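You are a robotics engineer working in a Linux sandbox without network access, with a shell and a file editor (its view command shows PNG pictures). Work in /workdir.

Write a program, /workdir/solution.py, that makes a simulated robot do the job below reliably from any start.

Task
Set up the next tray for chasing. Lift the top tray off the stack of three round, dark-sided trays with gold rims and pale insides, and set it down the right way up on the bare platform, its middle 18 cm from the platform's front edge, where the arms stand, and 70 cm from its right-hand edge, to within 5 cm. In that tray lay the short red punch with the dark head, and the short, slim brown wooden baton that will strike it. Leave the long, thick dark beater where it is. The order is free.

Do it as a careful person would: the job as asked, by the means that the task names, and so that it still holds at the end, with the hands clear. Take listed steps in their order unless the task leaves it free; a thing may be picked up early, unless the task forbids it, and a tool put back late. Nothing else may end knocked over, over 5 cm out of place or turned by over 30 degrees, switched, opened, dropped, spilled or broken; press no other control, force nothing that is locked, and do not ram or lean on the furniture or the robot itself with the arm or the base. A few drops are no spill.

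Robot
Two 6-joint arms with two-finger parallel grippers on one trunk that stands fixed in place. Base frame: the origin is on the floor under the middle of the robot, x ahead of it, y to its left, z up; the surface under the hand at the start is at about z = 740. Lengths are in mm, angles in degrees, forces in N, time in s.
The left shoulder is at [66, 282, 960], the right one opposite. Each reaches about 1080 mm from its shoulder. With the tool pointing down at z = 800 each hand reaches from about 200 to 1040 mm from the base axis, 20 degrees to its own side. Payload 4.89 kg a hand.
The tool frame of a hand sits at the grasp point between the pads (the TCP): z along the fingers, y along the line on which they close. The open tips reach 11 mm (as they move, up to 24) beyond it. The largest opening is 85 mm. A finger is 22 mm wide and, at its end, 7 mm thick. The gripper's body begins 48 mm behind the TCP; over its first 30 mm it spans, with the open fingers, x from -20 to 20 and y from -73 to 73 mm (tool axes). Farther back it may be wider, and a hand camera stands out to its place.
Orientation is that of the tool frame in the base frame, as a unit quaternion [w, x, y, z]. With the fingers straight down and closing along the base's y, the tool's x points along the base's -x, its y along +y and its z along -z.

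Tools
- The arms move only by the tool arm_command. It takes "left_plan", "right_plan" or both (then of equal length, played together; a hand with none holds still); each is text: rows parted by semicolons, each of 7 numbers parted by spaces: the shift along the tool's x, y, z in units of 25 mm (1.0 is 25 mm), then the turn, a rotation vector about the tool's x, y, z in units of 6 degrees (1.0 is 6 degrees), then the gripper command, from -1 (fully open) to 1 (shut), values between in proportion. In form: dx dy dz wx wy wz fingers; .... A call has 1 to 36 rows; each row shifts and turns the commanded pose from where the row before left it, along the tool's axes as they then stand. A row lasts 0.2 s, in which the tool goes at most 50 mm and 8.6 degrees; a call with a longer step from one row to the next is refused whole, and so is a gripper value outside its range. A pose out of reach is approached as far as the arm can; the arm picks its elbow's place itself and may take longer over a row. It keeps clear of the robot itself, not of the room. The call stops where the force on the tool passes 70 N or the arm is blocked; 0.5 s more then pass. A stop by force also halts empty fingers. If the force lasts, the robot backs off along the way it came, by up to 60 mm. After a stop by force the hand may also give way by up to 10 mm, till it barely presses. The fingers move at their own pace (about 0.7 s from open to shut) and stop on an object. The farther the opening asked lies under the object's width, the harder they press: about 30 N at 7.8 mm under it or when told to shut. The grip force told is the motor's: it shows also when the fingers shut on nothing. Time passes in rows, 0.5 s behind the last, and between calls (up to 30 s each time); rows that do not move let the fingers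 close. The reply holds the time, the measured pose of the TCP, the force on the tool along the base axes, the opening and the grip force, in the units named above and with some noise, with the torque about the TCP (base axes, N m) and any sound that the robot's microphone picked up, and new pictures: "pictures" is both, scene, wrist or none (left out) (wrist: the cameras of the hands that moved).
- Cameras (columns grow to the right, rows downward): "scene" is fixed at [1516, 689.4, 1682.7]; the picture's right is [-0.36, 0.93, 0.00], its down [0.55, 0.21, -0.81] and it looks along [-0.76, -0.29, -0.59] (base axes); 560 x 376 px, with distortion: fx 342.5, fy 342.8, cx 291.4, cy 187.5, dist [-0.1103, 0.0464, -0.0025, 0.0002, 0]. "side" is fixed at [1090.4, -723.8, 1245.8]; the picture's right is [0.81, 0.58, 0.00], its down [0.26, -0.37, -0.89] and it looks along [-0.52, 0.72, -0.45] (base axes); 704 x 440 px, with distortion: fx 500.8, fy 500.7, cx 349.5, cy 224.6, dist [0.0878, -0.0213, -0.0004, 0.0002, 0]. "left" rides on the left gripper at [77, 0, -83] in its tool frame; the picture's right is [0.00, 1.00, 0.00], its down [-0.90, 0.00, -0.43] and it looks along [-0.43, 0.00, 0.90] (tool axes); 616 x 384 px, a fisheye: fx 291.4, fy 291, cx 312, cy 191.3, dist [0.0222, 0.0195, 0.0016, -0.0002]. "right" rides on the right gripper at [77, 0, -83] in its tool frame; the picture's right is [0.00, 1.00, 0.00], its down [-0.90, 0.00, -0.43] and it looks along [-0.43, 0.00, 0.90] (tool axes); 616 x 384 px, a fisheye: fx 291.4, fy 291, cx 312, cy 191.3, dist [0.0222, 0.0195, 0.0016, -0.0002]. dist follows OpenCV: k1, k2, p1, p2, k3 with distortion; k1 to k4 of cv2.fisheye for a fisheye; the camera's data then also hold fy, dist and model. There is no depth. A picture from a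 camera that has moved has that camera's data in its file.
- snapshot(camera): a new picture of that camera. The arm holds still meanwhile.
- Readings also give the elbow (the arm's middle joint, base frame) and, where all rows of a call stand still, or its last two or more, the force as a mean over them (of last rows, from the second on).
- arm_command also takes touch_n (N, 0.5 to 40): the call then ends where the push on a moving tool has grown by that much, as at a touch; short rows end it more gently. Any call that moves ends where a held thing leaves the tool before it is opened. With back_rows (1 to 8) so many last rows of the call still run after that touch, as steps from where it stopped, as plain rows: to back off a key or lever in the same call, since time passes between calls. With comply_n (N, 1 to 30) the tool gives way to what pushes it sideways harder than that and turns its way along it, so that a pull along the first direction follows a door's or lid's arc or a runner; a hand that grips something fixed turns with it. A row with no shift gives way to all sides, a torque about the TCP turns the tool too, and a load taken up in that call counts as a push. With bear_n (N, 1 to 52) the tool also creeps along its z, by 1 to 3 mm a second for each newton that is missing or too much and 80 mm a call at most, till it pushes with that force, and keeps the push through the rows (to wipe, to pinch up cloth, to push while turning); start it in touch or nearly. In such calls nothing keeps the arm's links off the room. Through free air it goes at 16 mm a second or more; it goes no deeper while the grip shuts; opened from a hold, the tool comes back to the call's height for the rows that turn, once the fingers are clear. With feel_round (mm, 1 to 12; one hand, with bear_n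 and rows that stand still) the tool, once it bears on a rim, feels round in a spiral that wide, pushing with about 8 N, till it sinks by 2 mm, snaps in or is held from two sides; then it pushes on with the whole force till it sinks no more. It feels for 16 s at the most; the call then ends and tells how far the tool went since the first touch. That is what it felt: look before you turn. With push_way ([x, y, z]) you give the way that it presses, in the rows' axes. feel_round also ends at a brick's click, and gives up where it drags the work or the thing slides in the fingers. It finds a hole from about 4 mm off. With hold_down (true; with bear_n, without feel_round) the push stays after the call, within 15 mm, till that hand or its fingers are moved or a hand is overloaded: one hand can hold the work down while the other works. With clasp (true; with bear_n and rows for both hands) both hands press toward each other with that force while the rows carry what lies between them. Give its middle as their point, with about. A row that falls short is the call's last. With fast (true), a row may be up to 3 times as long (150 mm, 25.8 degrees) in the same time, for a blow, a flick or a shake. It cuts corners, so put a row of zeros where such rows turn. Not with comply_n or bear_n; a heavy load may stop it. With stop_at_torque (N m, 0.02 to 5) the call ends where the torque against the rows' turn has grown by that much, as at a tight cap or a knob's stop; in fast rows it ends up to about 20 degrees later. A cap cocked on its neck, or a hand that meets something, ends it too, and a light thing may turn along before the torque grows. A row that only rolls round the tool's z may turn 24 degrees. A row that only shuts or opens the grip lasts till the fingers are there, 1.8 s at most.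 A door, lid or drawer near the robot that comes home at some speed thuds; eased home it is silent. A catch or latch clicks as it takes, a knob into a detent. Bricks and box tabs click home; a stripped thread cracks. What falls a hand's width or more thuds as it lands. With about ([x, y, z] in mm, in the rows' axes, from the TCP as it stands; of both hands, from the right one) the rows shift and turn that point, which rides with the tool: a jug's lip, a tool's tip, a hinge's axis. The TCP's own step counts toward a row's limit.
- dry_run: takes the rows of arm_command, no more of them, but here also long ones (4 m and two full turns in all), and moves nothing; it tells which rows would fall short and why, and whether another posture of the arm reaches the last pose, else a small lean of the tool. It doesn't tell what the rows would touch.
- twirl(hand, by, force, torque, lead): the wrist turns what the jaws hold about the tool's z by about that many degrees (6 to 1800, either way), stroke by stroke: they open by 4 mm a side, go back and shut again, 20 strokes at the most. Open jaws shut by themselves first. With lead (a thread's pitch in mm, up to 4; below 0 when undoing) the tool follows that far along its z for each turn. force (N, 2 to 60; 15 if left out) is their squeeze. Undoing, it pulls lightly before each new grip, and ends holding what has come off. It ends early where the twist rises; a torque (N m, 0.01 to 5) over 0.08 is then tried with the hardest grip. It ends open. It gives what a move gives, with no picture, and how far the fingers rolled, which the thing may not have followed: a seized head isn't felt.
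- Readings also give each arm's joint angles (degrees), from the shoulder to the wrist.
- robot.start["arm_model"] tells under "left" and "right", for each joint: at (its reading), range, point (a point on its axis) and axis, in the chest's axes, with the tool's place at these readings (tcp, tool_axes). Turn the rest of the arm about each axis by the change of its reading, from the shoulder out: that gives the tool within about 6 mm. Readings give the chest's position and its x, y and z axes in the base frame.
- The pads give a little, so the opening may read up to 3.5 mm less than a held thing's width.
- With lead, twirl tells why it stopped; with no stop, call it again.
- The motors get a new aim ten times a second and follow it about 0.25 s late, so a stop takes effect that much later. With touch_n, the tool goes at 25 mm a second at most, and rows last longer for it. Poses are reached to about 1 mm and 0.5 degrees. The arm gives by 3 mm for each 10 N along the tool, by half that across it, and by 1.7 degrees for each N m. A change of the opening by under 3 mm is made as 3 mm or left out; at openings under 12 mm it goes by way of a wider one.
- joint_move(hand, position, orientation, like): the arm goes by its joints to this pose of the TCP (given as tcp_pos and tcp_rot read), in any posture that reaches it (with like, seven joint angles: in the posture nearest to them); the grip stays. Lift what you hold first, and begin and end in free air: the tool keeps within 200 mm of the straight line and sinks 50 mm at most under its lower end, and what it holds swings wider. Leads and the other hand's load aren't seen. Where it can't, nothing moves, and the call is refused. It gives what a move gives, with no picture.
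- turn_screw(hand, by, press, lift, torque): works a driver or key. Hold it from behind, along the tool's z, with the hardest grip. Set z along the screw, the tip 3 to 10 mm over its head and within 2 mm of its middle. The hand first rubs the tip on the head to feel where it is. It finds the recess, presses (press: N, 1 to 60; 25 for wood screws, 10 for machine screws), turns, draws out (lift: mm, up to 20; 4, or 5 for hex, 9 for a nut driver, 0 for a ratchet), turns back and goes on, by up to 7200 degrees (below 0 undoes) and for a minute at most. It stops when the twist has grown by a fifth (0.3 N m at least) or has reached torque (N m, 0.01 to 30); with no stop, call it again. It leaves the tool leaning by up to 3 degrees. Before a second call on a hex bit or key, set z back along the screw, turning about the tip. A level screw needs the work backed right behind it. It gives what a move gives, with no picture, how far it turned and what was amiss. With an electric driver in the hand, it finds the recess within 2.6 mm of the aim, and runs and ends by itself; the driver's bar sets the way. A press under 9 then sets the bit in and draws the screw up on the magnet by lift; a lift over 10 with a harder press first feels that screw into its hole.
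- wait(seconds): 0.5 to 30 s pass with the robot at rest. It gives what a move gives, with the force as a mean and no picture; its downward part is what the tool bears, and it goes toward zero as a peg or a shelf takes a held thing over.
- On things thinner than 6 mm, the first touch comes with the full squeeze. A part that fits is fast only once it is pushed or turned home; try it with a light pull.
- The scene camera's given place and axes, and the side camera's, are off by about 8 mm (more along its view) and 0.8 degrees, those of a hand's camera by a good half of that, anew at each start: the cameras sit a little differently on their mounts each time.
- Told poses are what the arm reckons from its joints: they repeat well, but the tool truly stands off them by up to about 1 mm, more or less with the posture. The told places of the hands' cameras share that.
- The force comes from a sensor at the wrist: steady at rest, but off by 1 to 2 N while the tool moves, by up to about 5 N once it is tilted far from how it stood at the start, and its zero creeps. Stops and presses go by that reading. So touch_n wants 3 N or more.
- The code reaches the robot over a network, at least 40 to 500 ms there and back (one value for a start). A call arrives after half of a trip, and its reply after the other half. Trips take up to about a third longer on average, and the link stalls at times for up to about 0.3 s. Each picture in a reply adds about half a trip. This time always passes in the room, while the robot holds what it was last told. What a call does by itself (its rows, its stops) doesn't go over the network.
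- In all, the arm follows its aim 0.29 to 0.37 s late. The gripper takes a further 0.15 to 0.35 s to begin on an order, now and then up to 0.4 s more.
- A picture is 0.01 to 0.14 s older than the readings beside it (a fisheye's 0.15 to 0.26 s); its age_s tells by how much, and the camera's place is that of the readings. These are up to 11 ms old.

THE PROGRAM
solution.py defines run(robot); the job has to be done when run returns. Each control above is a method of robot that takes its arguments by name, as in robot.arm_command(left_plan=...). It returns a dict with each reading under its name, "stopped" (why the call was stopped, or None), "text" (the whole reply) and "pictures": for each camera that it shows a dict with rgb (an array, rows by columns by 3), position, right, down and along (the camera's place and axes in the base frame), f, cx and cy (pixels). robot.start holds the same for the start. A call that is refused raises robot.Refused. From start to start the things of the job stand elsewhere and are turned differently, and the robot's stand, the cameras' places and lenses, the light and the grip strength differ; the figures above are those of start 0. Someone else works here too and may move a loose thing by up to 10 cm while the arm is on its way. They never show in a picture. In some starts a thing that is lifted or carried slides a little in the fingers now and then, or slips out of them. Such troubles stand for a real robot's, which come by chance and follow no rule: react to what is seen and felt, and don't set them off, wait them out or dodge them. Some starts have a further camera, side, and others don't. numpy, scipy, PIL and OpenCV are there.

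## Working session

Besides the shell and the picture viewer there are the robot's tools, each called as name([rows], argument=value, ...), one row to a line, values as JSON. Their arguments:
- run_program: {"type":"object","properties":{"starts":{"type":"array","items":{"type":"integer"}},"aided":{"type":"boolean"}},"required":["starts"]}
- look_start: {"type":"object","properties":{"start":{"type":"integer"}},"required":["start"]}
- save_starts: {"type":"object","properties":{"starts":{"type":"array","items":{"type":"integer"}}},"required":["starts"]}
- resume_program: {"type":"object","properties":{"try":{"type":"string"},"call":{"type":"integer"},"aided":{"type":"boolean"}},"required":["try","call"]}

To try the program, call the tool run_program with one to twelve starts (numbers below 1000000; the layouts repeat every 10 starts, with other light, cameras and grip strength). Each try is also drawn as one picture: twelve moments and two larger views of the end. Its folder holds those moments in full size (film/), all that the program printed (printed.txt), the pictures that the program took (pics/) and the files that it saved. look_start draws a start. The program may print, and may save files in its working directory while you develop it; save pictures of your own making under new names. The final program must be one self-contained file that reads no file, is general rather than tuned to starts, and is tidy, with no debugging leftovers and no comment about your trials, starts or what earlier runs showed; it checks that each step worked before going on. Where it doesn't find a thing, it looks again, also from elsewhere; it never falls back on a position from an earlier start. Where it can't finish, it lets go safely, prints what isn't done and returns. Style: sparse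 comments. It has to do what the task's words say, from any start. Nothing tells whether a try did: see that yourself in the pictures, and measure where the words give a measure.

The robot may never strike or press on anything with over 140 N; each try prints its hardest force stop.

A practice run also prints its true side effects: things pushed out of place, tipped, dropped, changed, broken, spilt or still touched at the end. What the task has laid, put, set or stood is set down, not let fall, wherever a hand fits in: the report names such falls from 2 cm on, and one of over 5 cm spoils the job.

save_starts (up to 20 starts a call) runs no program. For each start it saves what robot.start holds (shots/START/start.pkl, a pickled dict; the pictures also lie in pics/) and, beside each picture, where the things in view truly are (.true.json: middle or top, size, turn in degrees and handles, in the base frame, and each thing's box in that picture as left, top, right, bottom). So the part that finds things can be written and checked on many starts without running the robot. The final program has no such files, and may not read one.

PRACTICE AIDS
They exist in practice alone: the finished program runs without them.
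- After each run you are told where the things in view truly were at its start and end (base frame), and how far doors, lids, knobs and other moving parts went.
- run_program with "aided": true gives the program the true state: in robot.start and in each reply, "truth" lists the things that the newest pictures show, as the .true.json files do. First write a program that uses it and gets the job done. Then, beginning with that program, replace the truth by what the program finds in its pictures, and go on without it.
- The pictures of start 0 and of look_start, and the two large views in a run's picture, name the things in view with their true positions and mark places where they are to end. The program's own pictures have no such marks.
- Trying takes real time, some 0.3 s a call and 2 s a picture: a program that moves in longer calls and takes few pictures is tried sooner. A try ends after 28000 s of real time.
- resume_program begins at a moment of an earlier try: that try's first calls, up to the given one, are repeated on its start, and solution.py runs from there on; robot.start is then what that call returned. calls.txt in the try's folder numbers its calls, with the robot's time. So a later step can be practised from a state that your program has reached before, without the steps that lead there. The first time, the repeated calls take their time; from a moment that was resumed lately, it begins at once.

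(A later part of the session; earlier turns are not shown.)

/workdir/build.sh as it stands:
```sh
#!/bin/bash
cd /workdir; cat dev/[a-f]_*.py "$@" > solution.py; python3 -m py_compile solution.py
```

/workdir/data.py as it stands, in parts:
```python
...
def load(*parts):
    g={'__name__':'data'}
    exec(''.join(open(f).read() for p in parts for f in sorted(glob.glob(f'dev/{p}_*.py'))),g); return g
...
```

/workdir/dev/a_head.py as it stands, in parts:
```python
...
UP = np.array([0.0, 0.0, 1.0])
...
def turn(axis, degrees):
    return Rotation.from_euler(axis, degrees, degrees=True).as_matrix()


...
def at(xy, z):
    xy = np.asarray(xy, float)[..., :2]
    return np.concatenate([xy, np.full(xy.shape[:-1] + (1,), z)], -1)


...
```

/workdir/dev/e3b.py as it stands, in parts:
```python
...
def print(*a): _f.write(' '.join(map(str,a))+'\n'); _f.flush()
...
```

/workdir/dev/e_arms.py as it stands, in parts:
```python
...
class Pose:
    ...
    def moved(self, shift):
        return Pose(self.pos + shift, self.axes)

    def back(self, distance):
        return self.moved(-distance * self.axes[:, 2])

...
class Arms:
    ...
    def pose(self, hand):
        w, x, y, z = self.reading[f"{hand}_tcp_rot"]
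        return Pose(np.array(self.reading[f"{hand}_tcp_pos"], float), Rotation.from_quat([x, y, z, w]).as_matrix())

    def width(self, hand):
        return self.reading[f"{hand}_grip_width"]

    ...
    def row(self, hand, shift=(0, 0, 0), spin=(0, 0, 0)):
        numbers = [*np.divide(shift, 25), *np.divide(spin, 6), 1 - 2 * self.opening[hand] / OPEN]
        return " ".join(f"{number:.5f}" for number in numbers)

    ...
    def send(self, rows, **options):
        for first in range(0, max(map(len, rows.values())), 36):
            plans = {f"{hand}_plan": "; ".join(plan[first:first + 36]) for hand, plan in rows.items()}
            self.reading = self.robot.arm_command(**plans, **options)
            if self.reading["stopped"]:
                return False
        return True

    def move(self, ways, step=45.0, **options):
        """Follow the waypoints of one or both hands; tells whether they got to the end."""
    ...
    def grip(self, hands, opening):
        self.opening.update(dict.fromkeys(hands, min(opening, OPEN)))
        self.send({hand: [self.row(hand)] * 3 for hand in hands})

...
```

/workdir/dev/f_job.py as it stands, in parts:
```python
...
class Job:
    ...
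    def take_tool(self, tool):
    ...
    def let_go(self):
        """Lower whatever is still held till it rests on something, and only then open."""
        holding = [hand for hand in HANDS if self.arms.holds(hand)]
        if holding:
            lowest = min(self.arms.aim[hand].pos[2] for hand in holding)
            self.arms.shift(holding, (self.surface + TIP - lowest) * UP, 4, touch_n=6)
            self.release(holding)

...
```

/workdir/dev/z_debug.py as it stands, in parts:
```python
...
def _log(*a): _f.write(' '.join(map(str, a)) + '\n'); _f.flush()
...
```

```bash
cd /workdir && for s in 30 31 32 33 34 35 36 37 38 39; do echo "== $s"; grep -E "SETBACK|SOUND|STOP|rimfit|approach|survey|reach False|^tray None" runs/008_start$s/out.txt | cut -c1-160; done
```

```text
== 30
tool baton survey [342.2 359.1] -18.0 0.88
tool punch survey [764.1  77.9] -21.6 0.95
rimfit take_tray 0.58
tool baton approach [343.6 359.6] -18.9 0.86
tool punch approach [766.5  78.1] -23.8 0.98
rimfit next_step 0.64
== 31
tool baton survey [334.2 463.5] -58.8 0.90
tool punch survey [764.4  26.8] -21.5 0.98
rimfit take_tray 0.58
tool baton approach [334.2 462.6] -58.9 0.89
tool punch approach [767.   26.7] -25.7 0.98
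rimfit next_step 0.69
== 32
tool baton survey [404.8 281.5] 48.1 0.87
tool punch survey [816.5  29.5] -22.2 0.96
rimfit take_tray 0.58
tool baton approach [402.6 282.7] 47.9 0.87
tool punch approach [816.9  28.9] -23.7 0.98
rimfit next_step 0.65
== 33
tool baton survey [315.4 333.3] -77.8 0.86
tool punch survey [764.4 -71.8] -21.7 0.98
rimfit take_tray 0.56
  reach False {'left': array([-77.8,   0. ,   0. ])}
  reach False {'left': array([102.2,   0. ,   0. ])}
tool baton approach [314.7 332.7] -77.9 0.85
tool punch approach [766.6 -72.3] -24.5 0.98
rimfit next_step 0.76
== 34
tool baton survey [292.8 317.2] 84.8 0.82
tool punch survey [715.6  27.4] -21.8 0.97
rimfit take_tray 0.56
  reach False {'left': array([84.8,  0. ,  0. ])}
  reach False {'left': array([-95.2,   0. ,   0. ])}
  reach False {'left': array([84.8, 12. ,  0. ])}
tool baton approach [290.2 319.9] 84.3 0.80
tool punch approach [717.8  26.8] -22.7 0.97
rimfit next_step 0.64
== 35
tool baton survey [388.2 338.5] -45.7 0.91
tool punch survey [714.8  78.4] -21.4 0.97
rimfit take_tray 0.56
tool baton approach [388.2 338.6] -45.9 0.90
tool punch approach [716.8  77.1] -22.5 0.98
rimfit next_step 0.72
== 36
tool baton survey [409.1 316.5] 80.4 0.89
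tool punch survey [714.6  27.8] -21.9 0.97
rimfit take_tray 0.58
tool baton approach [408.  317.6] 80.0 0.88
tool punch approach [715.8  27.4] -24.0 0.98
rimfit next_step 0.65
== 37
tool baton survey [472.1 380.9] -51.4 0.89
tool punch survey [815.9  27.6] -21.5 0.97
rimfit take_tray 0.57
tool baton approach [471.9 380.8] -51.4 0.90
tool punch approach [817.7  27.5] -25.6 0.97
rimfit next_step 0.68
== 38
tool baton survey [409.3 360. ] -88.5 0.89
tool punch survey [713.8  78.8] -21.3 0.98
rimfit take_tray 0.55
tool baton approach [408.1 360.6] -88.2 0.89
tool punch approach [716.4  77.5] -22.5 0.98
rimfit next_step 0.63
== 39
tool baton survey [325.9 468.3] 50.5 0.90
tool punch survey [714.9  29. ] -21.8 0.98
rimfit take_tray 0.56
  reach False {'left': array([50.5,  0. ,  0. ])}
tool baton approach [324.4 470.2] 51.2 0.91
tool punch approach [718.   27.3] -22.6 0.98
rimfit next_step 0.70
```

View /workdir/runs/008_start38/film.png

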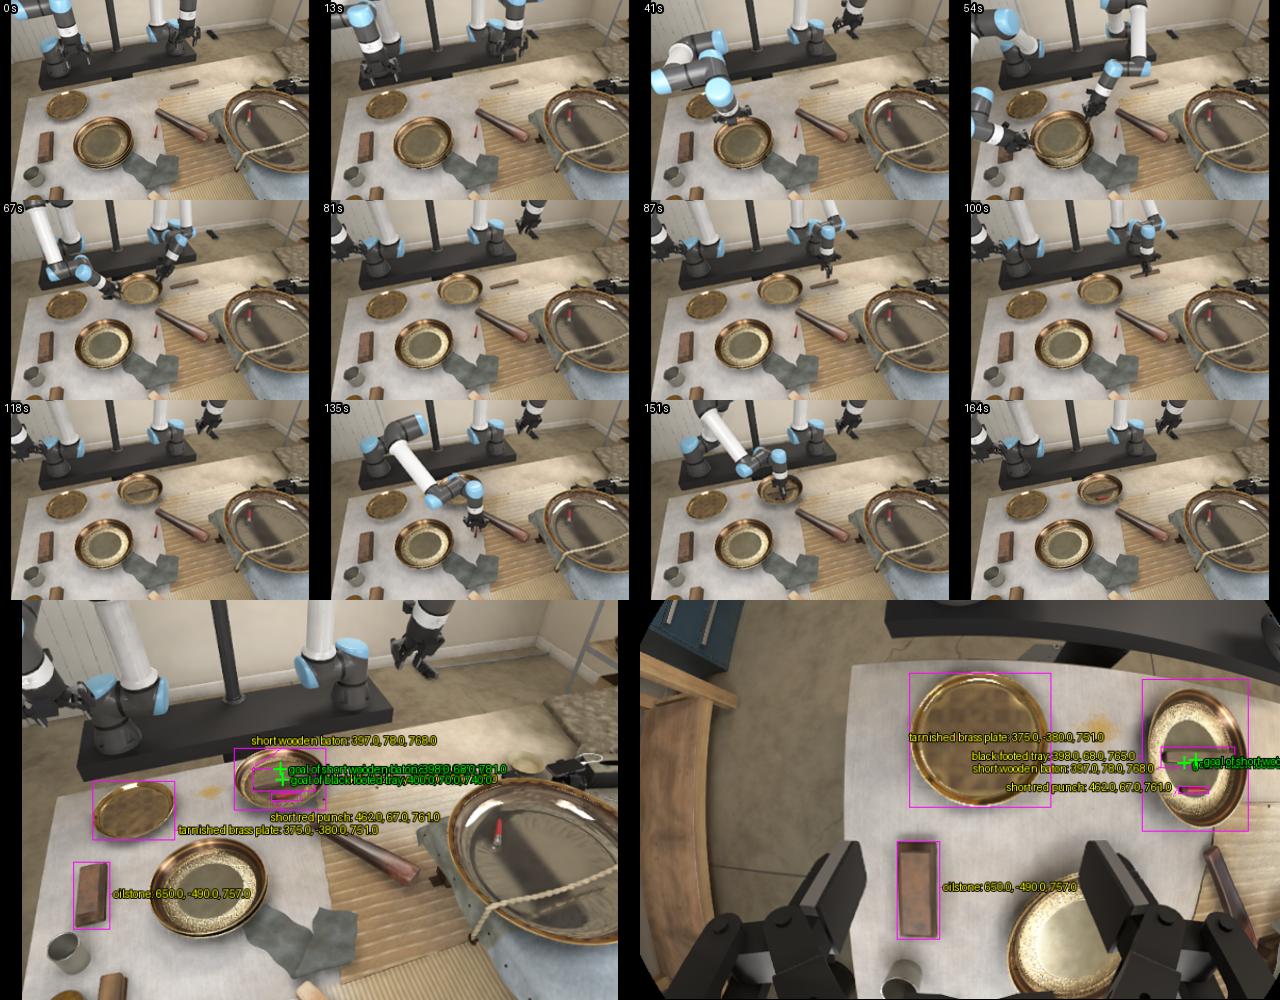

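```bash
cd /workdir && sed -n '/tool baton approach/,/tool punch inspect/p' runs/008_start38/out.txt | cut -c1-200; echo; sed -n '/tool baton approach/,/tool punch inspect/p' runs/008_start30/out.txt | cut -c1-200; ls runs/008_start38/pics; cat mont.py
```

```text
tool baton approach [408.1 360.6] -88.2 0.89
   mv 89.7 True l [408.8 358.5 811.3] F[-0.2  0.8  0.8] w54.1 e2.5/0.2 
   mv 94.3 False l [408.9 358.7 760.1] F[0.8 0.2 1.6] w54.1 e3.6/0.2 TOUCH
   mv 95.6 True l [408.6 358.4 764.9] F[ 0.3 -0.2  0.8] w54.1 e0.4/0.2 
  grip 0 l [408.5 358.4 764.9] F[0.2 0.  0.9] w26.5 g27.4
  reach True {'left': array([-88.2,   0. ,   0. ])}
   mv 100.2 True l [408.5 358.6 849.4] F[ 0.   0.6 -0.1] w26.5 e0.5/0.2 
   mv 103.4 True l [397.2  68.2 849.1] F[0.1 0.6 0. ] w26.5 e0.8/0.2 
  look 13 ('left',)
tray [397.8  66.8 791.1] 0.71
   mv 109.2 False l [397.3  68.1 781.6] F[0.7 0.2 1.5] w26.5 e5.1/0.2 TOUCH
  grip 40.5 l [397.3  68.1 781.6] F[0.6 0.2 0.3] w40.5 g0.1
   mv 113.5 True l [396.8  68.3 866.4] F[ 0.  -0.3  0.2] w40.5 e0.6/0.2 
   mv 117.7 True l [ 513.7  400.  1172.5] F[-1.2  0.8  0.2] w40.5 e0.6/0.2 
   mv 121.3 True r [ 429.2   68.3 1005.3] F[ 0.1 -1.1  0. ] w85.1 e3.3/0.2 
  look 14 ('right',)
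tray [397.6  67.7 791.3] 0.89
tool baton inspect [396.4  79.5] -87.7 0.91
tool punch inspect False

tool baton approach [343.6 359.6] -18.9 0.86
   mv 95.9 True l [344.6 360.2 808.8] F[0.2 0.4 0.5] w54.5 e1.2/0.2 
   mv 100.6 False l [345.7 360.2 760.1] F[0.4 0.6 1.1] w54.5 e4.7/0.1 TOUCH
   mv 102.0 True l [345.2 359.5 764.9] F[ 0.3  0.5 -0.1] w54.5 e0.9/0.2 
  grip 0 l [345.2 359.4 765. ] F[ 0.5  0.7 -0.5] w26.7 g41.9
  reach True {'left': array([-18.9,   0. ,   0. ])}
   mv 107.2 True l [344.6 360.1 848.4] F[ 0.7  0.5 -0.5] w26.7 e1.2/0.2 
   mv 110.9 True l [444.   64.9 848.1] F[ 0.   0.7 -0.4] w26.7 e2.4/0.1 
  look 13 ('left',)
tray [447.1  67.1 790.8] 0.76
   mv 117.0 False l [444.6  65.4 782.1] F[0.9 0.2 1.2] w26.7 e6.3/0.1 TOUCH
  grip 40.7 l [444.6  65.4 782.1] F[0.4 0.3 0.8] w40.5 g0.1
   mv 121.7 True l [444.   65.6 866.5] F[0.2 0.  0. ] w40.5 e0.9/0.1 
   mv 125.2 True l [ 513.5  400.4 1171.3] F[ 0.6 -0.5 -0.2] w40.5 e0.8/0.1 
   mv 129.0 True r [ 477.4   67.6 1002.7] F[-0.1 -0.4 -0.8] w85.3 e2.9/0.2 
  look 14 ('right',)
tray [445.9  66.4 791.1] 0.90
tool baton inspect [441.5  66.3] -19.0 0.98
tool punch inspect False
000_left.json
000_left.png
000_right.json
000_right.png
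000_scene.json
000_scene.png
000_side.json
000_side.png
002_left.json
002_left.png
002_right.json
002_right.png
005_left.json
005_left.png
005_right.json
005_right.png
007_left.json
007_left.png
007_right.json
007_right.png
010_left.json
010_left.png
010_right.json
010_right.png
014_right.json
014_right.png
018_left.json
018_left.png
018_right.json
018_right.png
034_right.json
034_right.png
040_left.json
040_left.png
050_left.json
050_left.png
058_right.json
058_right.png
062_right.json
062_right.png
072_right.json
072_right.png
078_right.json
078_right.png
081_left.json
081_left.png
081_right.json
081_right.png
import cv2,sys,numpy as np
def mont(ims,out,cols=2,size=None):
    ims=[cv2.imread(i) if isinstance(i,str) else i for i in ims]
    size=size or ims[0].shape[1::-1]
    ims=[cv2.resize(i,tuple(size),interpolation=cv2.INTER_AREA if size[0]<i.shape[1] else cv2.INTER_CUBIC) for i in ims]
    while len(ims)%cols: ims.append(ims[0]*0)
    cv2.imwrite(out,np.vstack([np.hstack(ims[i:i+cols]) for i in range(0,len(ims),cols)]))
if __name__=='__main__': mont(sys.argv[2:],'v/m.png',int(sys.argv[1]))
```

```bash
cd /workdir && ls runs/008_start37/pics | grep left.png; python3 mont.py 2 runs/008_start38/pics/040_left.png runs/008_start38/pics/050_left.png runs/008_start38/pics/062_right.png runs/008_start38/pics/072_right.png
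```

```text
000_left.png
002_left.png
005_left.png
008_left.png
010_left.png
020_left.png
041_left.png
052_left.png
083_left.png
```

View /workdir/v/m.png

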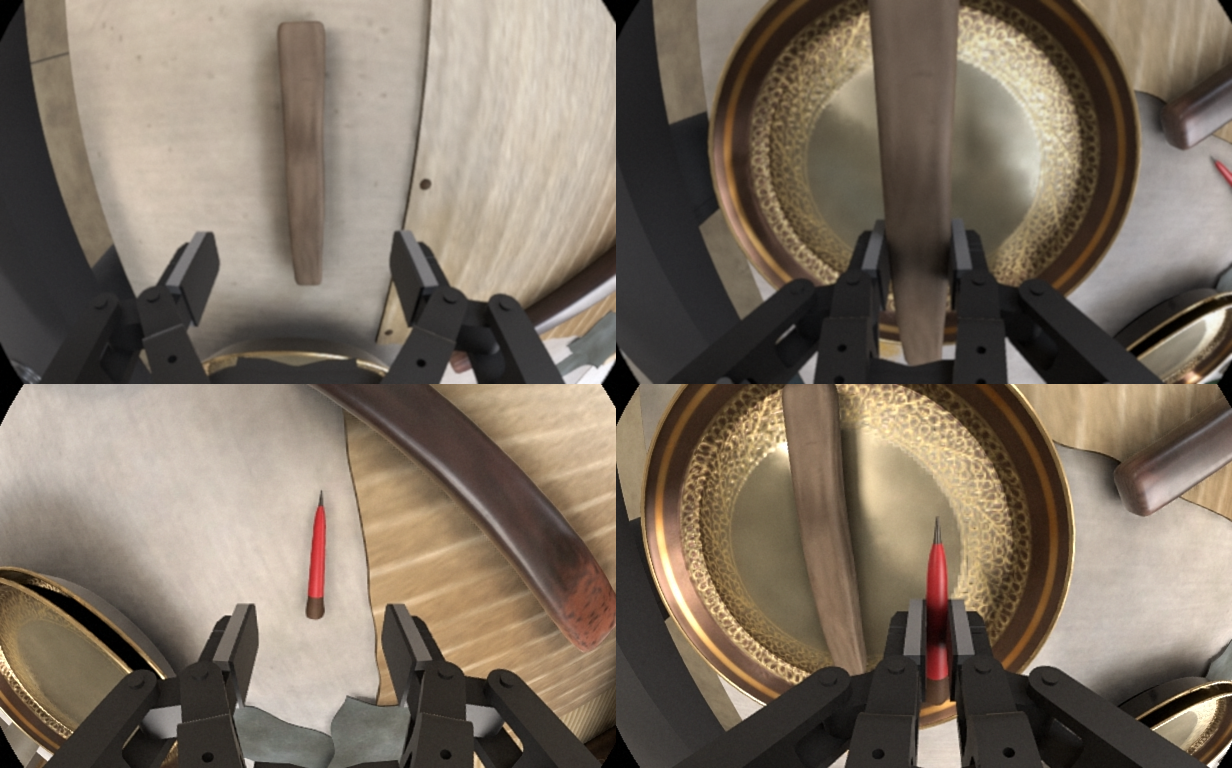

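run_program(starts=[40,41,42,43,44,45,46,47,48,49,50,51])

```text
start 40: the program ran to its end; ended at 160 s after 61 calls; force stops 0; side effects: none; picture: runs/009_start40/film.png
truly, at the start (base frame, mm): black footed tray middle [796.0, -195.0, 799.0], turned 0.0 degrees; platform front strip top [403.0, 535.0, 740.0], turned -90.0 degrees; short red punch middle [766.0, 78.0, 744.0], turned 66.0 degrees; short wooden baton middle [341.0, 359.0, 751.0], turned -18.0 degrees; dark wooden beater middle [776.0, 211.0, 766.0], turned 35.0 degrees; black footed tray middle [797.0, -192.0, 782.0], turned -45.0 degrees; black footed tray middle [798.0, -190.0, 765.0], turned -90.0 degrees; red graver middle [943.0, 488.0, 915.0], turned 53.0 degrees; tarnished brass plate middle [425.0, -380.0, 751.0], turned -90.0 degrees
truly, at the end (base frame, mm): black footed tray middle [451.0, 68.0, 765.0], turned 1.0 degrees; platform front strip top [403.0, 535.0, 740.0], turned -90.0 degrees; short red punch middle [424.0, 2.0, 761.0], turned 67.0 degrees; short wooden baton middle [446.0, 69.0, 768.0], turned -18.0 degrees; tarnished brass plate middle [425.0, -380.0, 751.0], turned -90.0 degrees
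Done: the tray is at its place, with the punch and the baton in it.

start 41: the program ran to its end; ended at 157 s after 61 calls; force stops 0; side effects: none; picture: runs/009_start41/film.png
truly, at the start (base frame, mm): black footed tray middle [796.0, -245.0, 799.0], turned 0.0 degrees; platform front strip top [403.0, 485.0, 740.0], turned -90.0 degrees; short red punch middle [766.0, 28.0, 744.0], turned 66.0 degrees; short wooden baton middle [333.0, 463.0, 751.0], turned 121.0 degrees; black footed tray middle [797.0, -242.0, 782.0], turned -45.0 degrees; black footed tray middle [798.0, -240.0, 765.0], turned -90.0 degrees; tarnished brass plate middle [425.0, -430.0, 751.0], turned -90.0 degrees; oilstone middle [700.0, -540.0, 757.0], turned 0.0 degrees; dark wooden beater middle [776.0, 161.0, 766.0], turned 35.0 degrees
truly, at the end (base frame, mm): black footed tray middle [448.0, 19.0, 765.0], turned 1.0 degrees; platform front strip top [403.0, 485.0, 740.0], turned -90.0 degrees; short red punch middle [393.0, -13.0, 761.0], turned 29.0 degrees; short wooden baton middle [447.0, 23.0, 768.0], turned 121.0 degrees; tarnished brass plate middle [425.0, -430.0, 751.0], turned -90.0 degrees
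Done: the tray is at its place, with the punch and the baton in it.

start 42: the program ran to its end; ended at 150 s after 61 calls; force stops 0; side effects: none; picture: runs/009_start42/film.png
truly, at the start (base frame, mm): black footed tray middle [846.0, -245.0, 799.0], turned 0.0 degrees; platform front strip top [453.0, 485.0, 740.0], turned -90.0 degrees; short red punch middle [816.0, 28.0, 744.0], turned 66.0 degrees; short wooden baton middle [401.0, 281.0, 751.0], turned 48.0 degrees; tarnished brass plate middle [475.0, -430.0, 751.0], turned -90.0 degrees; black footed tray middle [847.0, -242.0, 782.0], turned -45.0 degrees
truly, at the end (base frame, mm): black footed tray middle [497.0, 17.0, 765.0], turned 3.0 degrees; platform front strip top [453.0, 485.0, 740.0], turned -90.0 degrees; short red punch middle [544.0, -28.0, 761.0], turned 135.0 degrees; short wooden baton middle [496.0, 17.0, 768.0], turned 48.0 degrees; tarnished brass plate middle [475.0, -430.0, 751.0], turned -90.0 degrees
Done: the tray is at its place, with the punch and the baton in it.

start 43: the program ran to its end; ended at 162 s after 63 calls; force stops 0; side effects: none; picture: runs/009_start43/film.png
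truly, at the start (base frame, mm): black footed tray middle [796.0, -345.0, 799.0], turned 0.0 degrees; platform front strip top [403.0, 385.0, 740.0], turned -90.0 degrees; short red punch middle [766.0, -72.0, 744.0], turned 66.0 degrees; short wooden baton middle [314.0, 334.0, 751.0], turned -78.0 degrees; black footed tray middle [797.0, -342.0, 782.0], turned -45.0 degrees; black footed tray middle [798.0, -340.0, 765.0], turned -90.0 degrees; dark wooden beater middle [776.0, 61.0, 766.0], turned 35.0 degrees; red graver middle [943.0, 338.0, 915.0], turned 53.0 degrees; oilstone middle [700.0, -640.0, 757.0], turned 0.0 degrees; tarnished brass plate middle [425.0, -530.0, 751.0], turned -90.0 degrees
truly, at the end (base frame, mm): black footed tray middle [444.0, -82.0, 765.0], turned 2.0 degrees; platform front strip top [403.0, 385.0, 740.0], turned -90.0 degrees; short red punch middle [508.0, -66.0, 761.0], turned 15.0 degrees; short wooden baton middle [443.0, -78.0, 768.0], turned -78.0 degrees
Done: the tray is at its place, with the punch and the baton in it.

start 44: the program ran to its end; ended at 158 s after 67 calls; force stops 0; side effects: none; picture: runs/009_start44/film.png
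truly, at the start (base frame, mm): black footed tray middle [746.0, -244.0, 799.0], turned 0.0 degrees; platform front strip top [353.0, 485.0, 740.0], turned -90.0 degrees; short red punch middle [716.0, 28.0, 744.0], turned 66.0 degrees; short wooden baton middle [290.0, 319.0, 751.0], turned -95.0 degrees; dark wooden beater middle [726.0, 161.0, 766.0], turned 35.0 degrees; black footed tray middle [747.0, -242.0, 782.0], turned -45.0 degrees; black footed tray middle [748.0, -240.0, 765.0], turned -90.0 degrees; red graver middle [893.0, 438.0, 915.0], turned 53.0 degrees; tarnished brass plate middle [375.0, -430.0, 751.0], turned -90.0 degrees
truly, at the end (base frame, mm): black footed tray middle [399.0, 17.0, 765.0], turned 1.0 degrees; platform front strip top [353.0, 485.0, 740.0], turned -90.0 degrees; short red punch middle [330.0, 18.0, 761.0], turned -1.0 degrees; short wooden baton middle [398.0, 17.0, 768.0], turned -96.0 degrees; tarnished brass plate middle [375.0, -430.0, 751.0], turned -90.0 degrees
Done: the tray is at its place, with the punch and the baton in it.

start 45: the program ran to its end; ended at 171 s after 61 calls; force stops 0; side effects: none; picture: runs/009_start45/film.png
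truly, at the start (base frame, mm): black footed tray middle [746.0, -194.0, 799.0], turned 0.0 degrees; platform front strip top [353.0, 535.0, 740.0], turned -90.0 degrees; short red punch middle [716.0, 78.0, 744.0], turned 66.0 degrees; short wooden baton middle [388.0, 338.0, 751.0], turned 134.0 degrees; black footed tray middle [747.0, -192.0, 782.0], turned -45.0 degrees; black footed tray middle [748.0, -190.0, 765.0], turned -90.0 degrees; oilstone middle [650.0, -490.0, 757.0], turned 0.0 degrees; dark wooden beater middle [726.0, 211.0, 766.0], turned 35.0 degrees; tarnished brass plate middle [375.0, -380.0, 751.0], turned -90.0 degrees; punch tin middle [830.0, -520.0, 775.0], turned -90.0 degrees
truly, at the end (base frame, mm): black footed tray middle [399.0, 68.0, 765.0], turned 1.0 degrees; platform front strip top [353.0, 535.0, 740.0], turned -90.0 degrees; short red punch middle [445.0, 114.0, 761.0], turned 45.0 degrees; short wooden baton middle [398.0, 69.0, 768.0], turned 134.0 degrees; tarnished brass plate middle [375.0, -380.0, 751.0], turned -90.0 degrees; oilstone middle [650.0, -490.0, 757.0], turned 0.0 degrees
Done: the tray is at its place, with the punch and the baton in it.

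start 46: the program ran to its end; ended at 155 s after 61 calls; force stops 0; side effects: none; picture: runs/009_start46/film.png
truly, at the start (base frame, mm): black footed tray middle [746.0, -244.0, 799.0], turned 0.0 degrees; platform front strip top [353.0, 485.0, 740.0], turned -90.0 degrees; short red punch middle [716.0, 28.0, 744.0], turned 66.0 degrees; short wooden baton middle [409.0, 317.0, 751.0], turned -100.0 degrees; dark wooden beater middle [726.0, 161.0, 766.0], turned 35.0 degrees; black footed tray middle [747.0, -242.0, 782.0], turned -45.0 degrees; black footed tray middle [748.0, -240.0, 765.0], turned -90.0 degrees; tarnished brass plate middle [375.0, -430.0, 751.0], turned -90.0 degrees
truly, at the end (base frame, mm): black footed tray middle [393.0, 17.0, 765.0], turned 3.0 degrees; platform front strip top [353.0, 485.0, 740.0], turned -90.0 degrees; short red punch middle [461.0, -3.0, 761.0], turned 164.0 degrees; short wooden baton middle [394.0, 19.0, 768.0], turned -100.0 degrees; tarnished brass plate middle [375.0, -430.0, 751.0], turned -90.0 degrees
Done: the tray is at its place, with the punch and the baton in it.

start 47: the program ran to its end; ended at 162 s after 61 calls; force stops 0; side effects: none; picture: runs/009_start47/film.png
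truly, at the start (base frame, mm): black footed tray middle [846.0, -245.0, 799.0], turned 0.0 degrees; platform front strip top [453.0, 485.0, 740.0], turned -90.0 degrees; short red punch middle [816.0, 28.0, 744.0], turned 66.0 degrees; short wooden baton middle [471.0, 381.0, 751.0], turned 129.0 degrees; dark wooden beater middle [826.0, 161.0, 766.0], turned 35.0 degrees; black footed tray middle [847.0, -242.0, 782.0], turned -45.0 degrees; tarnished brass plate middle [475.0, -430.0, 751.0], turned -90.0 degrees; black footed tray middle [848.0, -240.0, 765.0], turned -90.0 degrees
truly, at the end (base frame, mm): black footed tray middle [502.0, 20.0, 765.0], turned 4.0 degrees; platform front strip top [453.0, 485.0, 740.0], turned -90.0 degrees; short red punch middle [553.0, 67.0, 761.0], turned 44.0 degrees; short wooden baton middle [497.0, 22.0, 768.0], turned 128.0 degrees; tarnished brass plate middle [475.0, -430.0, 751.0], turned -90.0 degrees
Done: the tray is at its place, with the punch and the baton in it.

start 48: the program ran to its end; ended at 173 s after 61 calls; force stops 0; side effects: none; picture: runs/009_start48/film.png
truly, at the start (base frame, mm): black footed tray middle [746.0, -194.0, 799.0], turned 0.0 degrees; platform front strip top [353.0, 535.0, 740.0], turned -90.0 degrees; short red punch middle [716.0, 78.0, 744.0], turned 66.0 degrees; short wooden baton middle [408.0, 361.0, 751.0], turned 92.0 degrees; black footed tray middle [747.0, -192.0, 782.0], turned -45.0 degrees; black footed tray middle [748.0, -190.0, 765.0], turned -90.0 degrees; dark wooden beater middle [726.0, 211.0, 766.0], turned 35.0 degrees; red graver middle [893.0, 488.0, 915.0], turned 53.0 degrees; oilstone middle [650.0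, -490.0, 757.0], turned 0.0 degrees; tarnished brass plate middle [375.0, -380.0, 751.0], turned -90.0 degrees
truly, at the end (base frame, mm): black footed tray middle [405.0, 68.0, 765.0], turned 2.0 degrees; platform front strip top [353.0, 535.0, 740.0], turned -90.0 degrees; short red punch middle [340.0, 69.0, 761.0], turned 0.0 degrees; short wooden baton middle [405.0, 70.0, 768.0], turned 92.0 degrees; tarnished brass plate middle [375.0, -380.0, 751.0], turned -90.0 degrees; oilstone middle [650.0, -490.0, 757.0], turned 0.0 degrees
Done: the tray is at its place, with the punch and the baton in it.

start 49: the program ran to its end; ended at 155 s after 62 calls; force stops 0; side effects: none; picture: runs/009_start49/film.png
truly, at the start (base frame, mm): black footed tray middle [746.0, -244.0, 799.0], turned 0.0 degrees; platform front strip top [353.0, 485.0, 740.0], turned -90.0 degrees; short red punch middle [716.0, 28.0, 744.0], turned 66.0 degrees; short wooden baton middle [325.0, 469.0, 751.0], turned 51.0 degrees; black footed tray middle [747.0, -242.0, 782.0], turned -45.0 degrees; black footed tray middle [748.0, -240.0, 765.0], turned -90.0 degrees; tarnished brass plate middle [375.0, -430.0, 751.0], turned -90.0 degrees; dark wooden beater middle [726.0, 161.0, 766.0], turned 35.0 degrees; red graver middle [893.0, 438.0, 915.0], turned 53.0 degrees
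truly, at the end (base frame, mm): black footed tray middle [403.0, 20.0, 765.0], turned 2.0 degrees; platform front strip top [353.0, 485.0, 740.0], turned -90.0 degrees; short red punch middle [452.0, -28.0, 761.0], turned 134.0 degrees; short wooden baton middle [402.0, 23.0, 768.0], turned 51.0 degrees; tarnished brass plate middle [375.0, -430.0, 751.0], turned -90.0 degrees
Done: the tray is at its place, with the punch and the baton in it.

start 50: the program ran to its end; ended at 163 s after 61 calls; force stops 0; side effects: none; picture: runs/009_start50/film.png
truly, at the start (base frame, mm): black footed tray middle [796.0, -195.0, 799.0], turned 0.0 degrees; platform front strip top [403.0, 535.0, 740.0], turned -90.0 degrees; short red punch middle [766.0, 78.0, 744.0], turned 66.0 degrees; short wooden baton middle [341.0, 359.0, 751.0], turned -18.0 degrees; black footed tray middle [797.0, -192.0, 782.0], turned -45.0 degrees; black footed tray middle [798.0, -190.0, 765.0], turned -90.0 degrees; dark wooden beater middle [776.0, 211.0, 766.0], turned 35.0 degrees
truly, at the end (base frame, mm): black footed tray middle [445.0, 68.0, 765.0], turned 2.0 degrees; platform front strip top [403.0, 535.0, 740.0], turned -90.0 degrees; short red punch middle [474.0, 132.0, 761.0], turned 68.0 degrees; short wooden baton middle [443.0, 68.0, 768.0], turned -18.0 degrees; tarnished brass plate middle [425.0, -380.0, 751.0], turned -90.0 degrees
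Done: the tray is at its place, with the punch and the baton in it.

start 51: the program ran to its end; ended at 155 s after 61 calls; force stops 0; side effects: none; picture: runs/009_start51/film.png
truly, at the start (base frame, mm): black footed tray middle [796.0, -245.0, 799.0], turned 0.0 degrees; platform front strip top [403.0, 485.0, 740.0], turned -90.0 degrees; short red punch middle [766.0, 28.0, 744.0], turned 66.0 degrees; short wooden baton middle [333.0, 463.0, 751.0], turned 121.0 degrees; black footed tray middle [797.0, -242.0, 782.0], turned -45.0 degrees; black footed tray middle [798.0, -240.0, 765.0], turned -90.0 degrees; oilstone middle [700.0, -540.0, 757.0], turned 0.0 degrees; tarnished brass plate middle [425.0, -430.0, 751.0], turned -90.0 degrees
truly, at the end (base frame, mm): black footed tray middle [443.0, 19.0, 765.0], turned 3.0 degrees; platform front strip top [403.0, 485.0, 740.0], turned -90.0 degrees; short red punch middle [499.0, 52.0, 761.0], turned 29.0 degrees; short wooden baton middle [442.0, 21.0, 768.0], turned 121.0 degrees; tarnished brass plate middle [425.0, -430.0, 751.0], turned -90.0 degrees
Done: the tray is at its place, with the punch and the baton in it.
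```

```bash
cd /workdir; for d in runs/009_*; do echo "== $d $(grep -E 'rimfit' $d/out.txt | awk '{print $3}' | xargs)"; grep -E "SETBACK|SOUND|STOP|^tray None" $d/out.txt | cut -c1-160; done
```

```text
== runs/009_start40 0.57 0.71
== runs/009_start41 0.58 0.66
== runs/009_start42 0.57 0.65
== runs/009_start43 0.60 0.69
== runs/009_start44 0.56 0.64
== runs/009_start45 0.57 0.70
== runs/009_start46 0.54 0.66
== runs/009_start47 0.56 0.71
== runs/009_start48 0.52 0.63
== runs/009_start49 0.57 0.65
== runs/009_start50 0.62 0.63
== runs/009_start51 0.57 0.71
```

```bash
cd /workdir && sed -n '/tool punch inspect/,$p' runs/009_start44/out.txt | grep -E "reach|approach" | cut -c1-150
cat > dev/h_faults.py <<'EOF'


# Fault injection: the robot itself makes the trouble, then the job has to recover.
_BATONS = np.array([(341,359),(333,463),(401,281),(314,334),(290,319),(388,338),(409,317),(471,381),(408,361),(325,469)])
_S = {}
def _truth(job, tag):
    job.arms.send({'left': [job.arms.row('left')]}, pictures='scene')
    for t in job.arms.reading.get('truth', []):
        if any(k in t['name'] for k in ('footed', 'baton', 'punch')) and 'tin' not in t['name']:
            _log('TRUTH', tag, t['name'], t.get('middle'), t.get('turn', t.get('turned')))
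def _once(key):
    return _S.pop(key, None)
_mt = Job.move_tray
def _move_tray(s):
    off = _once('tray_off')
    if off is None: return _mt(s)
    g = s.goal; s.goal = g + at(off, 0)
    try: _mt(s)
    finally: s.goal = g
    s.rim = g.copy(); _log('INJECT tray_off', off)
Job.move_tray = _move_tray
_lt = Job.lay_tool
def _lay_tool(s, tool):
    mv = _once('move_' + tool.name)
    if mv is not None:
        old = s.lying[tool]; hand = s.take_tool(tool); A = s.arms
        p = A.aim[hand]; q = Pose(p.pos + at(mv[:2], 0), turn('z', mv[2]) @ p.axes)
        A.move({hand: [p.moved(15 * UP), q.moved(15 * UP)]}, 12); s.let_go()
        s.lying[tool] = old; s.last_near[tool] = old.xy; _log('INJECT move', tool.name, mv)
    _lt(s, tool)
    off = _once('tray_after_' + tool.name)
    if off is not None:
        g = s.goal; s.goal = g + at(off, 0)
        try: _mt(s)
        finally: s.goal = g
        s.rim = g.copy(); _log('INJECT tray_after', off)
Job.lay_tool = _lay_tool
_ct = Job.carry_tool
def _carry_tool(s, tool, hand, pose, step, **o):
    key = 'drop_%s_%s' % (tool.name, {12: 'lift', 25: 'across', 4: 'down'}.get(step))
    f = _once(key)
    if f is None: return _ct(s, tool, hand, pose, step, **o)
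    A = s.arms; p = A.aim[hand]
    A.move({hand: [p.moved(f * (pose.pos - p.pos))]}, step)
    A.grip([hand], A.width(hand) + 10); A.grip([hand], 0); _log('INJECT', key, f)
    return _ct(s, tool, hand, A.aim[hand], step, **o)
Job.carry_tool = _carry_tool
_cy = Job.carry_tray
def _carry_tray(s, to, step, **o):
    key = 'drop_tray_%s' % {6: 'lift', 18: 'across'}.get(step)
    v = _once(key)
    if v is None: return _cy(s, to, step, **o)
    f, hands = v
    _cy(s, s.rim + f * (to - s.rim), step)
    s.arms.grip(hands, 40)
    s.arms.move({h: [s.arms.aim[h].back(25)] for h in hands}, 25)
    s.arms.grip(hands, 0); _log('INJECT', key, v)
    return _cy(s, s.rim, step, **o)
Job.carry_tray = _carry_tray
_run2 = run
def run(robot):
    b = [t for t in robot.start['truth'] if 'baton' in t['name']][0]['middle']
    layout = int(np.argmin(np.linalg.norm(_BATONS - b[:2], axis=1)))
    _S.update(SCEN.get(layout, {})); print('scenario', _S)
    _run2(robot)
EOF
python3 - <<'EOF'
import json,glob
print(json.load(open(glob.glob('/workdir/shots/0/pics/*scene.true.json')[0]))) if glob.glob('/workdir/shots/0/pics/*scene.true.json') else print(glob.glob('/workdir/shots/0/**',recursive=True))
EOF
cat > dev/h_scen.py <<'EOF'
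SCEN = {0: dict(tray_off=(95, 0)), 1: dict(tray_off=(0, 95)), 2: dict(tray_off=(-70, -70)), 3: dict(tray_off=(0, -95)),
        4: dict(tray_off=(-90, 0)), 5: dict(tray_off=(65, 65)), 6: dict(tray_after_punch=(-60, 60)), 7: dict(tray_after_baton=(60, -60))}
EOF
./build.sh dev/z_debug.py dev/h_faults.py dev/h_scen.py
```

```text
  reach True {'left': array([ 15.,   0., -34.]), 'right': array([15.,  0., 34.])}
  reach False {'left': array([84.9,  0. ,  0. ])}
  reach False {'left': array([-95.1,   0. ,   0. ])}
  reach False {'left': array([84.9, 12. ,  0. ])}
  reach False {'left': array([ 84.9, -12. ,   0. ])}
  reach False {'left': array([-95.1,  12. ,   0. ])}
  reach False {'left': array([-95.1, -12. ,   0. ])}
  reach True {'left': array([84.9,  0. , 10. ])}
tool baton approach [289.5 319.5] 84.5 0.84
  reach True {'left': array([84.5,  0. ,  0. ])}
  reach True {'right': array([-21.5,   0. ,   0. ])}
tool punch approach [718.2  27.8] -22.0 0.97
  reach True {'right': array([-90.,   0.,   0.])}
{'time_s': 0.0, 'things': [{'name': 'black footed tray', 'centre': [796.0, -195.0, 799.0], 'size': [283.0, 283.0, 51.0], 'yaw': 0.0, 'tilt': 0, 'foot_top_z': [774.0, 825.0], 'box': [108, 193, 183, 244]}, {'name': 'platform front strip', 'top': [403.0, 535.0, 740.0], 'size': [1120.0, 256.0], 'yaw': -90.0}, {'name': 'short red punch', 'centre': [766.0, 78.0, 744.0], 'size': [13.0, 13.0, 89.0], 'yaw': 66.0, 'tilt': 88, 'foot_top_z': [736.0, 753.0], 'box': [202, 238, 222, 252]}, {'name': 'short wooden baton', 'centre': [341.0, 359.0, 751.0], 'size': [197.0, 28.0, 22.0], 'yaw': -18.0, 'tilt': 0, 'foot_top_z': [740.0, 762.0], 'box': [302, 183, 331, 209]}, {'name': 'dark wooden beater', 'centre': [776.0, 211.0, 766.0], 'size': [333.0, 60.0, 40.0], 'yaw': 35.0, 'tilt': 0, 'foot_top_z':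 [746.0, 786.0], 'box': [233, 220, 250, 262]}, {'name': 'black footed tray', 'centre': [797.0, -192.0, 782.0], 'size': [283.0, 283.0, 51.0], 'yaw': -45.0, 'tilt': 0, 'foot_top_z': [757.0, 808.0], 'box': [109, 209, 184, 249]}, {'name': 'red graver', 'centre': [943.0, 488.0, 915.0], 'size': [16.0, 16.0, 98.0], 'yaw': 53.0, 'tilt': 87, 'foot_top_z': [905.0, 925.0], 'box': [282, 276, 313, 292]}, {'name': 'black footed tray', 'centre': [798.0, -190.0, 765.0], 'size': [283.0, 283.0, 51.0], 'yaw': -90.0, 'tilt': 0, 'foot_top_z': [740.0, 791.0], 'box': [112, 211, 185, 252]}, {'name': 'tarnished brass plate', 'centre': [425.0, -380.0, 751.0], 'size': [243.0, 243.0, 23.0], 'yaw': -90.0, 'tilt': 0, 'foot_top_z': [740.0, 763.0], 'box': [144, 157, 194, 187]}, {'name': 'oilstone', 'centre': [700.0, -490.0, 757.0], 'size': [180.0, 70.0, 34.0], 'yaw': 0.0, 'tilt': 0, 'foot_top_z': [740.0, 774.0], 'box': [92, 185, 133, 215]}]}
```

```bash
cd /workdir && sed -i "s/\[0\]\['middle'\]/[0]['centre']/" dev/h_faults.py && python3 - <<'EOF'
import re
s=open('/workdir/dev/h_faults.py').read()
s=re.sub(r"def _truth.*?def _once","def _once",s,flags=re.S)
open('/workdir/dev/h_faults.py','w').write(s)
EOF
grep -n "truth" dev/e3.py dev/lib0.py | head -5; ./build.sh dev/z_debug.py dev/h_faults.py dev/h_scen.py
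```

```text
dev/e3.py:13:        LOG.append((tag,r['pictures'],r['truth']))
dev/e3.py:14:        for t in r['truth']:
dev/lib0.py:48:    return max([t for t in r['truth'] if t['name'] == name], key=lambda t: t['centre'][2])
```

run_program(starts=[10,11,12,13,14,15,16,17], aided=true)

```text
start 10: the program ran to its end; ended at 208 s after 83 calls; force stops 0; side effects: none; picture: runs/010_start10/film.png
truly, at the start (base frame, mm): black footed tray middle [796.0, -195.0, 799.0], turned 0.0 degrees; platform front strip top [403.0, 535.0, 740.0], turned -90.0 degrees; short red punch middle [766.0, 78.0, 744.0], turned 66.0 degrees; short wooden baton middle [341.0, 359.0, 751.0], turned -18.0 degrees; tarnished brass plate middle [425.0, -380.0, 751.0], turned -90.0 degrees; black footed tray middle [797.0, -192.0, 782.0], turned -45.0 degrees; black footed tray middle [798.0, -190.0, 765.0], turned -90.0 degrees
truly, at the end (base frame, mm): black footed tray middle [450.0, 69.0, 765.0], turned 3.0 degrees; platform front strip top [403.0, 535.0, 740.0], turned -90.0 degrees; short red punch middle [423.0, 3.0, 761.0], turned 66.0 degrees; short wooden baton middle [447.0, 70.0, 768.0], turned -19.0 degrees; tarnished brass plate middle [425.0, -380.0, 751.0], turned -90.0 degrees
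scenario {'tray_off': (95, 0)}
Setback: something is in the tray's way
Done: the tray is at its place, with the punch and the baton in it.

start 11: the program ran to its end; ended at 195 s after 75 calls; force stops 0; side effects: none; picture: runs/010_start11/film.png
truly, at the start (base frame, mm): black footed tray middle [796.0, -245.0, 799.0], turned 0.0 degrees; platform front strip top [403.0, 485.0, 740.0], turned -90.0 degrees; short red punch middle [766.0, 28.0, 744.0], turned 66.0 degrees; short wooden baton middle [333.0, 463.0, 751.0], turned 121.0 degrees; black footed tray middle [797.0, -242.0, 782.0], turned -45.0 degrees; black footed tray middle [798.0, -240.0, 765.0], turned -90.0 degrees; tarnished brass plate middle [425.0, -430.0, 751.0], turned -90.0 degrees
truly, at the end (base frame, mm): black footed tray middle [445.0, 18.0, 765.0], turned 2.0 degrees; platform front strip top [403.0, 485.0, 740.0], turned -90.0 degrees; short red punch middle [388.0, -12.0, 761.0], turned 30.0 degrees; short wooden baton middle [446.0, 19.0, 768.0], turned 121.0 degrees; tarnished brass plate middle [425.0, -430.0, 751.0], turned -90.0 degrees
scenario {'tray_off': (0, 95)}
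Done: the tray is at its place, with the punch and the baton in it.

start 12: the program ran to its end; ended at 213 s after 81 calls; force stops 0; side effects: none; picture: runs/010_start12/film.png
truly, at the start (base frame, mm): black footed tray middle [846.0, -245.0, 799.0], turned 0.0 degrees; platform front strip top [453.0, 485.0, 740.0], turned -90.0 degrees; short red punch middle [816.0, 28.0, 744.0], turned 66.0 degrees; short wooden baton middle [401.0, 281.0, 751.0], turned 48.0 degrees; oilstone middle [750.0, -540.0, 757.0], turned 0.0 degrees; black footed tray middle [847.0, -242.0, 782.0], turned -45.0 degrees; tarnished brass plate middle [475.0, -430.0, 751.0], turned -90.0 degrees; black footed tray middle [848.0, -240.0, 765.0], turned -90.0 degrees; punch tin middle [930.0, -570.0, 775.0], turned -90.0 degrees
truly, at the end (base frame, mm): black footed tray middle [496.0, 19.0, 765.0], turned 3.0 degrees; platform front strip top [453.0, 485.0, 740.0], turned -90.0 degrees; short red punch middle [546.0, -31.0, 761.0], turned 134.0 degrees; short wooden baton middle [496.0, 18.0, 768.0], turned 48.0 degrees; tarnished brass plate middle [475.0, -430.0, 751.0], turned -90.0 degrees
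scenario {'tray_off': (-70, -70)}
Setback: the tray is no longer where it was seen
Done: the tray is at its place, with the punch and the baton in it.

start 13: the program ran to its end; ended at 202 s after 83 calls; force stops 0; side effects: none; picture: runs/010_start13/film.png
truly, at the start (base frame, mm): black footed tray middle [796.0, -345.0, 799.0], turned 0.0 degrees; platform front strip top [403.0, 385.0, 740.0], turned -90.0 degrees; short red punch middle [766.0, -72.0, 744.0], turned 66.0 degrees; short wooden baton middle [314.0, 334.0, 751.0], turned -78.0 degrees; dark wooden beater middle [776.0, 61.0, 766.0], turned 35.0 degrees; tarnished brass plate middle [425.0, -530.0, 751.0], turned -90.0 degrees
truly, at the end (base frame, mm): black footed tray middle [449.0, -82.0, 765.0], turned 4.0 degrees; platform front strip top [403.0, 385.0, 740.0], turned -90.0 degrees; short red punch middle [387.0, -100.0, 761.0], turned 15.0 degrees; short wooden baton middle [449.0, -81.0, 768.0], turned -78.0 degrees
scenario {'tray_off': (0, -95)}
Setback: the tray is no longer where it was seen
Done: the tray is at its place, with the punch and the baton in it.

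start 14: the program ran to its end; ended at 202 s after 93 calls; force stops 0; side effects: none; picture: runs/010_start14/film.png
truly, at the start (base frame, mm): black footed tray middle [746.0, -244.0, 799.0], turned 0.0 degrees; platform front strip top [353.0, 485.0, 740.0], turned -90.0 degrees; short red punch middle [716.0, 28.0, 744.0], turned 66.0 degrees; short wooden baton middle [290.0, 319.0, 751.0], turned -95.0 degrees; black footed tray middle [747.0, -242.0, 782.0], turned -45.0 degrees; oilstone middle [650.0, -540.0, 757.0], turned 0.0 degrees; black footed tray middle [748.0, -240.0, 765.0], turned -90.0 degrees; punch tin middle [830.0, -570.0, 775.0], turned -90.0 degrees; tarnished brass plate middle [375.0, -430.0, 751.0], turned -90.0 degrees; brown felt block middle [940.0, -480.0, 760.0], turned -5.0 degrees; dark wooden beater middle [726.0, 161.0, 766.0], turned 35.0 degrees
truly, at the end (base frame, mm): black footed tray middle [396.0, 18.0, 765.0], turned 0.0 degrees; platform front strip top [353.0, 485.0, 740.0], turned -90.0 degrees; short red punch middle [325.0, 14.0, 761.0], turned -1.0 degrees; short wooden baton middle [395.0, 18.0, 768.0], turned -96.0 degrees; tarnished brass plate middle [375.0, -430.0, 751.0], turned -90.0 degrees
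scenario {'tray_off': (-90, 0)}
Setback: the tray is no longer where it was seen
Done: the tray is at its place, with the punch and the baton in it.

start 15: the program ran to its end; ended at 214 s after 83 calls; force stops 0; side effects: none; picture: runs/010_start15/film.png
truly, at the start (base frame, mm): black footed tray middle [746.0, -194.0, 799.0], turned 0.0 degrees; platform front strip top [353.0, 535.0, 740.0], turned -90.0 degrees; short red punch middle [716.0, 78.0, 744.0], turned 66.0 degrees; short wooden baton middle [388.0, 338.0, 751.0], turned 134.0 degrees; dark wooden beater middle [726.0, 211.0, 766.0], turned 35.0 degrees; black footed tray middle [747.0, -192.0, 782.0], turned -45.0 degrees; tarnished brass plate middle [375.0, -380.0, 751.0], turned -90.0 degrees; black footed tray middle [748.0, -190.0, 765.0], turned -90.0 degrees; red graver middle [893.0, 488.0, 915.0], turned 53.0 degrees; oilstone middle [650.0, -490.0, 757.0], turned 0.0 degrees
truly, at the end (base frame, mm): black footed tray middle [399.0, 68.0, 765.0], turned 3.0 degrees; platform front strip top [353.0, 535.0, 740.0], turned -90.0 degrees; short red punch middle [445.0, 115.0, 761.0], turned 44.0 degrees; short wooden baton middle [397.0, 69.0, 768.0], turned 134.0 degrees; tarnished brass plate middle [375.0, -380.0, 751.0], turned -90.0 degrees; oilstone middle [650.0, -490.0, 757.0], turned 0.0 degrees
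scenario {'tray_off': (65, 65)}
Setback: something is in the tray's way
Done: the tray is at its place, with the punch and the baton in it.

start 16: the program ran to its end; ended at 210 s after 91 calls; force stops 0; side effects: none; picture: runs/010_start16/film.png
truly, at the start (base frame, mm): black footed tray middle [746.0, -244.0, 799.0], turned 0.0 degrees; platform front strip top [353.0, 485.0, 740.0], turned -90.0 degrees; short red punch middle [716.0, 28.0, 744.0], turned 66.0 degrees; short wooden baton middle [409.0, 317.0, 751.0], turned -100.0 degrees; black footed tray middle [747.0, -242.0, 782.0], turned -45.0 degrees; black footed tray middle [748.0, -240.0, 765.0], turned -90.0 degrees; dark wooden beater middle [726.0, 161.0, 766.0], turned 35.0 degrees; tarnished brass plate middle [375.0, -430.0, 751.0], turned -90.0 degrees
truly, at the end (base frame, mm): black footed tray middle [400.0, 17.0, 765.0], turned 3.0 degrees; platform front strip top [353.0, 485.0, 740.0], turned -90.0 degrees; short red punch middle [484.0, -5.0, 762.0], turned -21.0 degrees; short wooden baton middle [400.0, 16.0, 768.0], turned -99.0 degrees; tarnished brass plate middle [375.0, -430.0, 751.0], turned -90.0 degrees
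scenario {'tray_after_punch': (-60, 60)}
Done: the tray is at its place, with the punch and the baton in it.

start 17: the program ran to its end; ended at 234 s after 86 calls; force stops 0; side effects: none; picture: runs/010_start17/film.png
truly, at the start (base frame, mm): black footed tray middle [846.0, -245.0, 799.0], turned 0.0 degrees; platform front strip top [453.0, 485.0, 740.0], turned -90.0 degrees; short red punch middle [816.0, 28.0, 744.0], turned 66.0 degrees; short wooden baton middle [471.0, 381.0, 751.0], turned 129.0 degrees; tarnished brass plate middle [475.0, -430.0, 751.0], turned -90.0 degrees; black footed tray middle [847.0, -242.0, 782.0], turned -45.0 degrees; black footed tray middle [848.0, -240.0, 765.0], turned -90.0 degrees; oilstone middle [750.0, -540.0, 757.0], turned 0.0 degrees
truly, at the end (base frame, mm): black footed tray middle [495.0, 18.0, 765.0], turned 3.0 degrees; platform front strip top [453.0, 485.0, 740.0], turned -90.0 degrees; short red punch middle [446.0, -30.0, 761.0], turned 44.0 degrees; short wooden baton middle [495.0, 17.0, 768.0], turned 130.0 degrees; tarnished brass plate middle [475.0, -430.0, 751.0], turned -90.0 degrees
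scenario {'tray_after_baton': (60, -60)}
Done: the tray is at its place, with the punch and the baton in it.
```

```bash
cd /workdir; for d in runs/010_*; do echo "== $d $(grep -E 'rimfit' $d/out.txt | awk '{print $3}' | xargs)"; grep -E "INJECT|SETBACK|SOUND|STOP|^tray None" $d/out.txt | cut -c1-160; done
```

```text
== runs/010_start10 0.58 0.57 0.72
SETBACK something is in the tray's way
== runs/010_start11 0.56 0.59 0.64
INJECT tray_off (0, 95)
== runs/010_start12 0.56 0.02 0.65 0.65
INJECT tray_off (-70, -70)
SETBACK the tray is no longer where it was seen
== runs/010_start13 0.59 -0.11 0.62 0.72
INJECT tray_off (0, -95)
SETBACK the tray is no longer where it was seen
== runs/010_start14 0.51 -0.04 0.66 0.65
INJECT tray_off (-90, 0)
SETBACK the tray is no longer where it was seen
== runs/010_start15 0.57 0.59 0.68
SETBACK something is in the tray's way
== runs/010_start16 0.56 0.68 0.63 0.68
INJECT tray_after (-60, 60)
== runs/010_start17 0.53 0.69 0.61 0.67
INJECT tray_after (60, -60)
```

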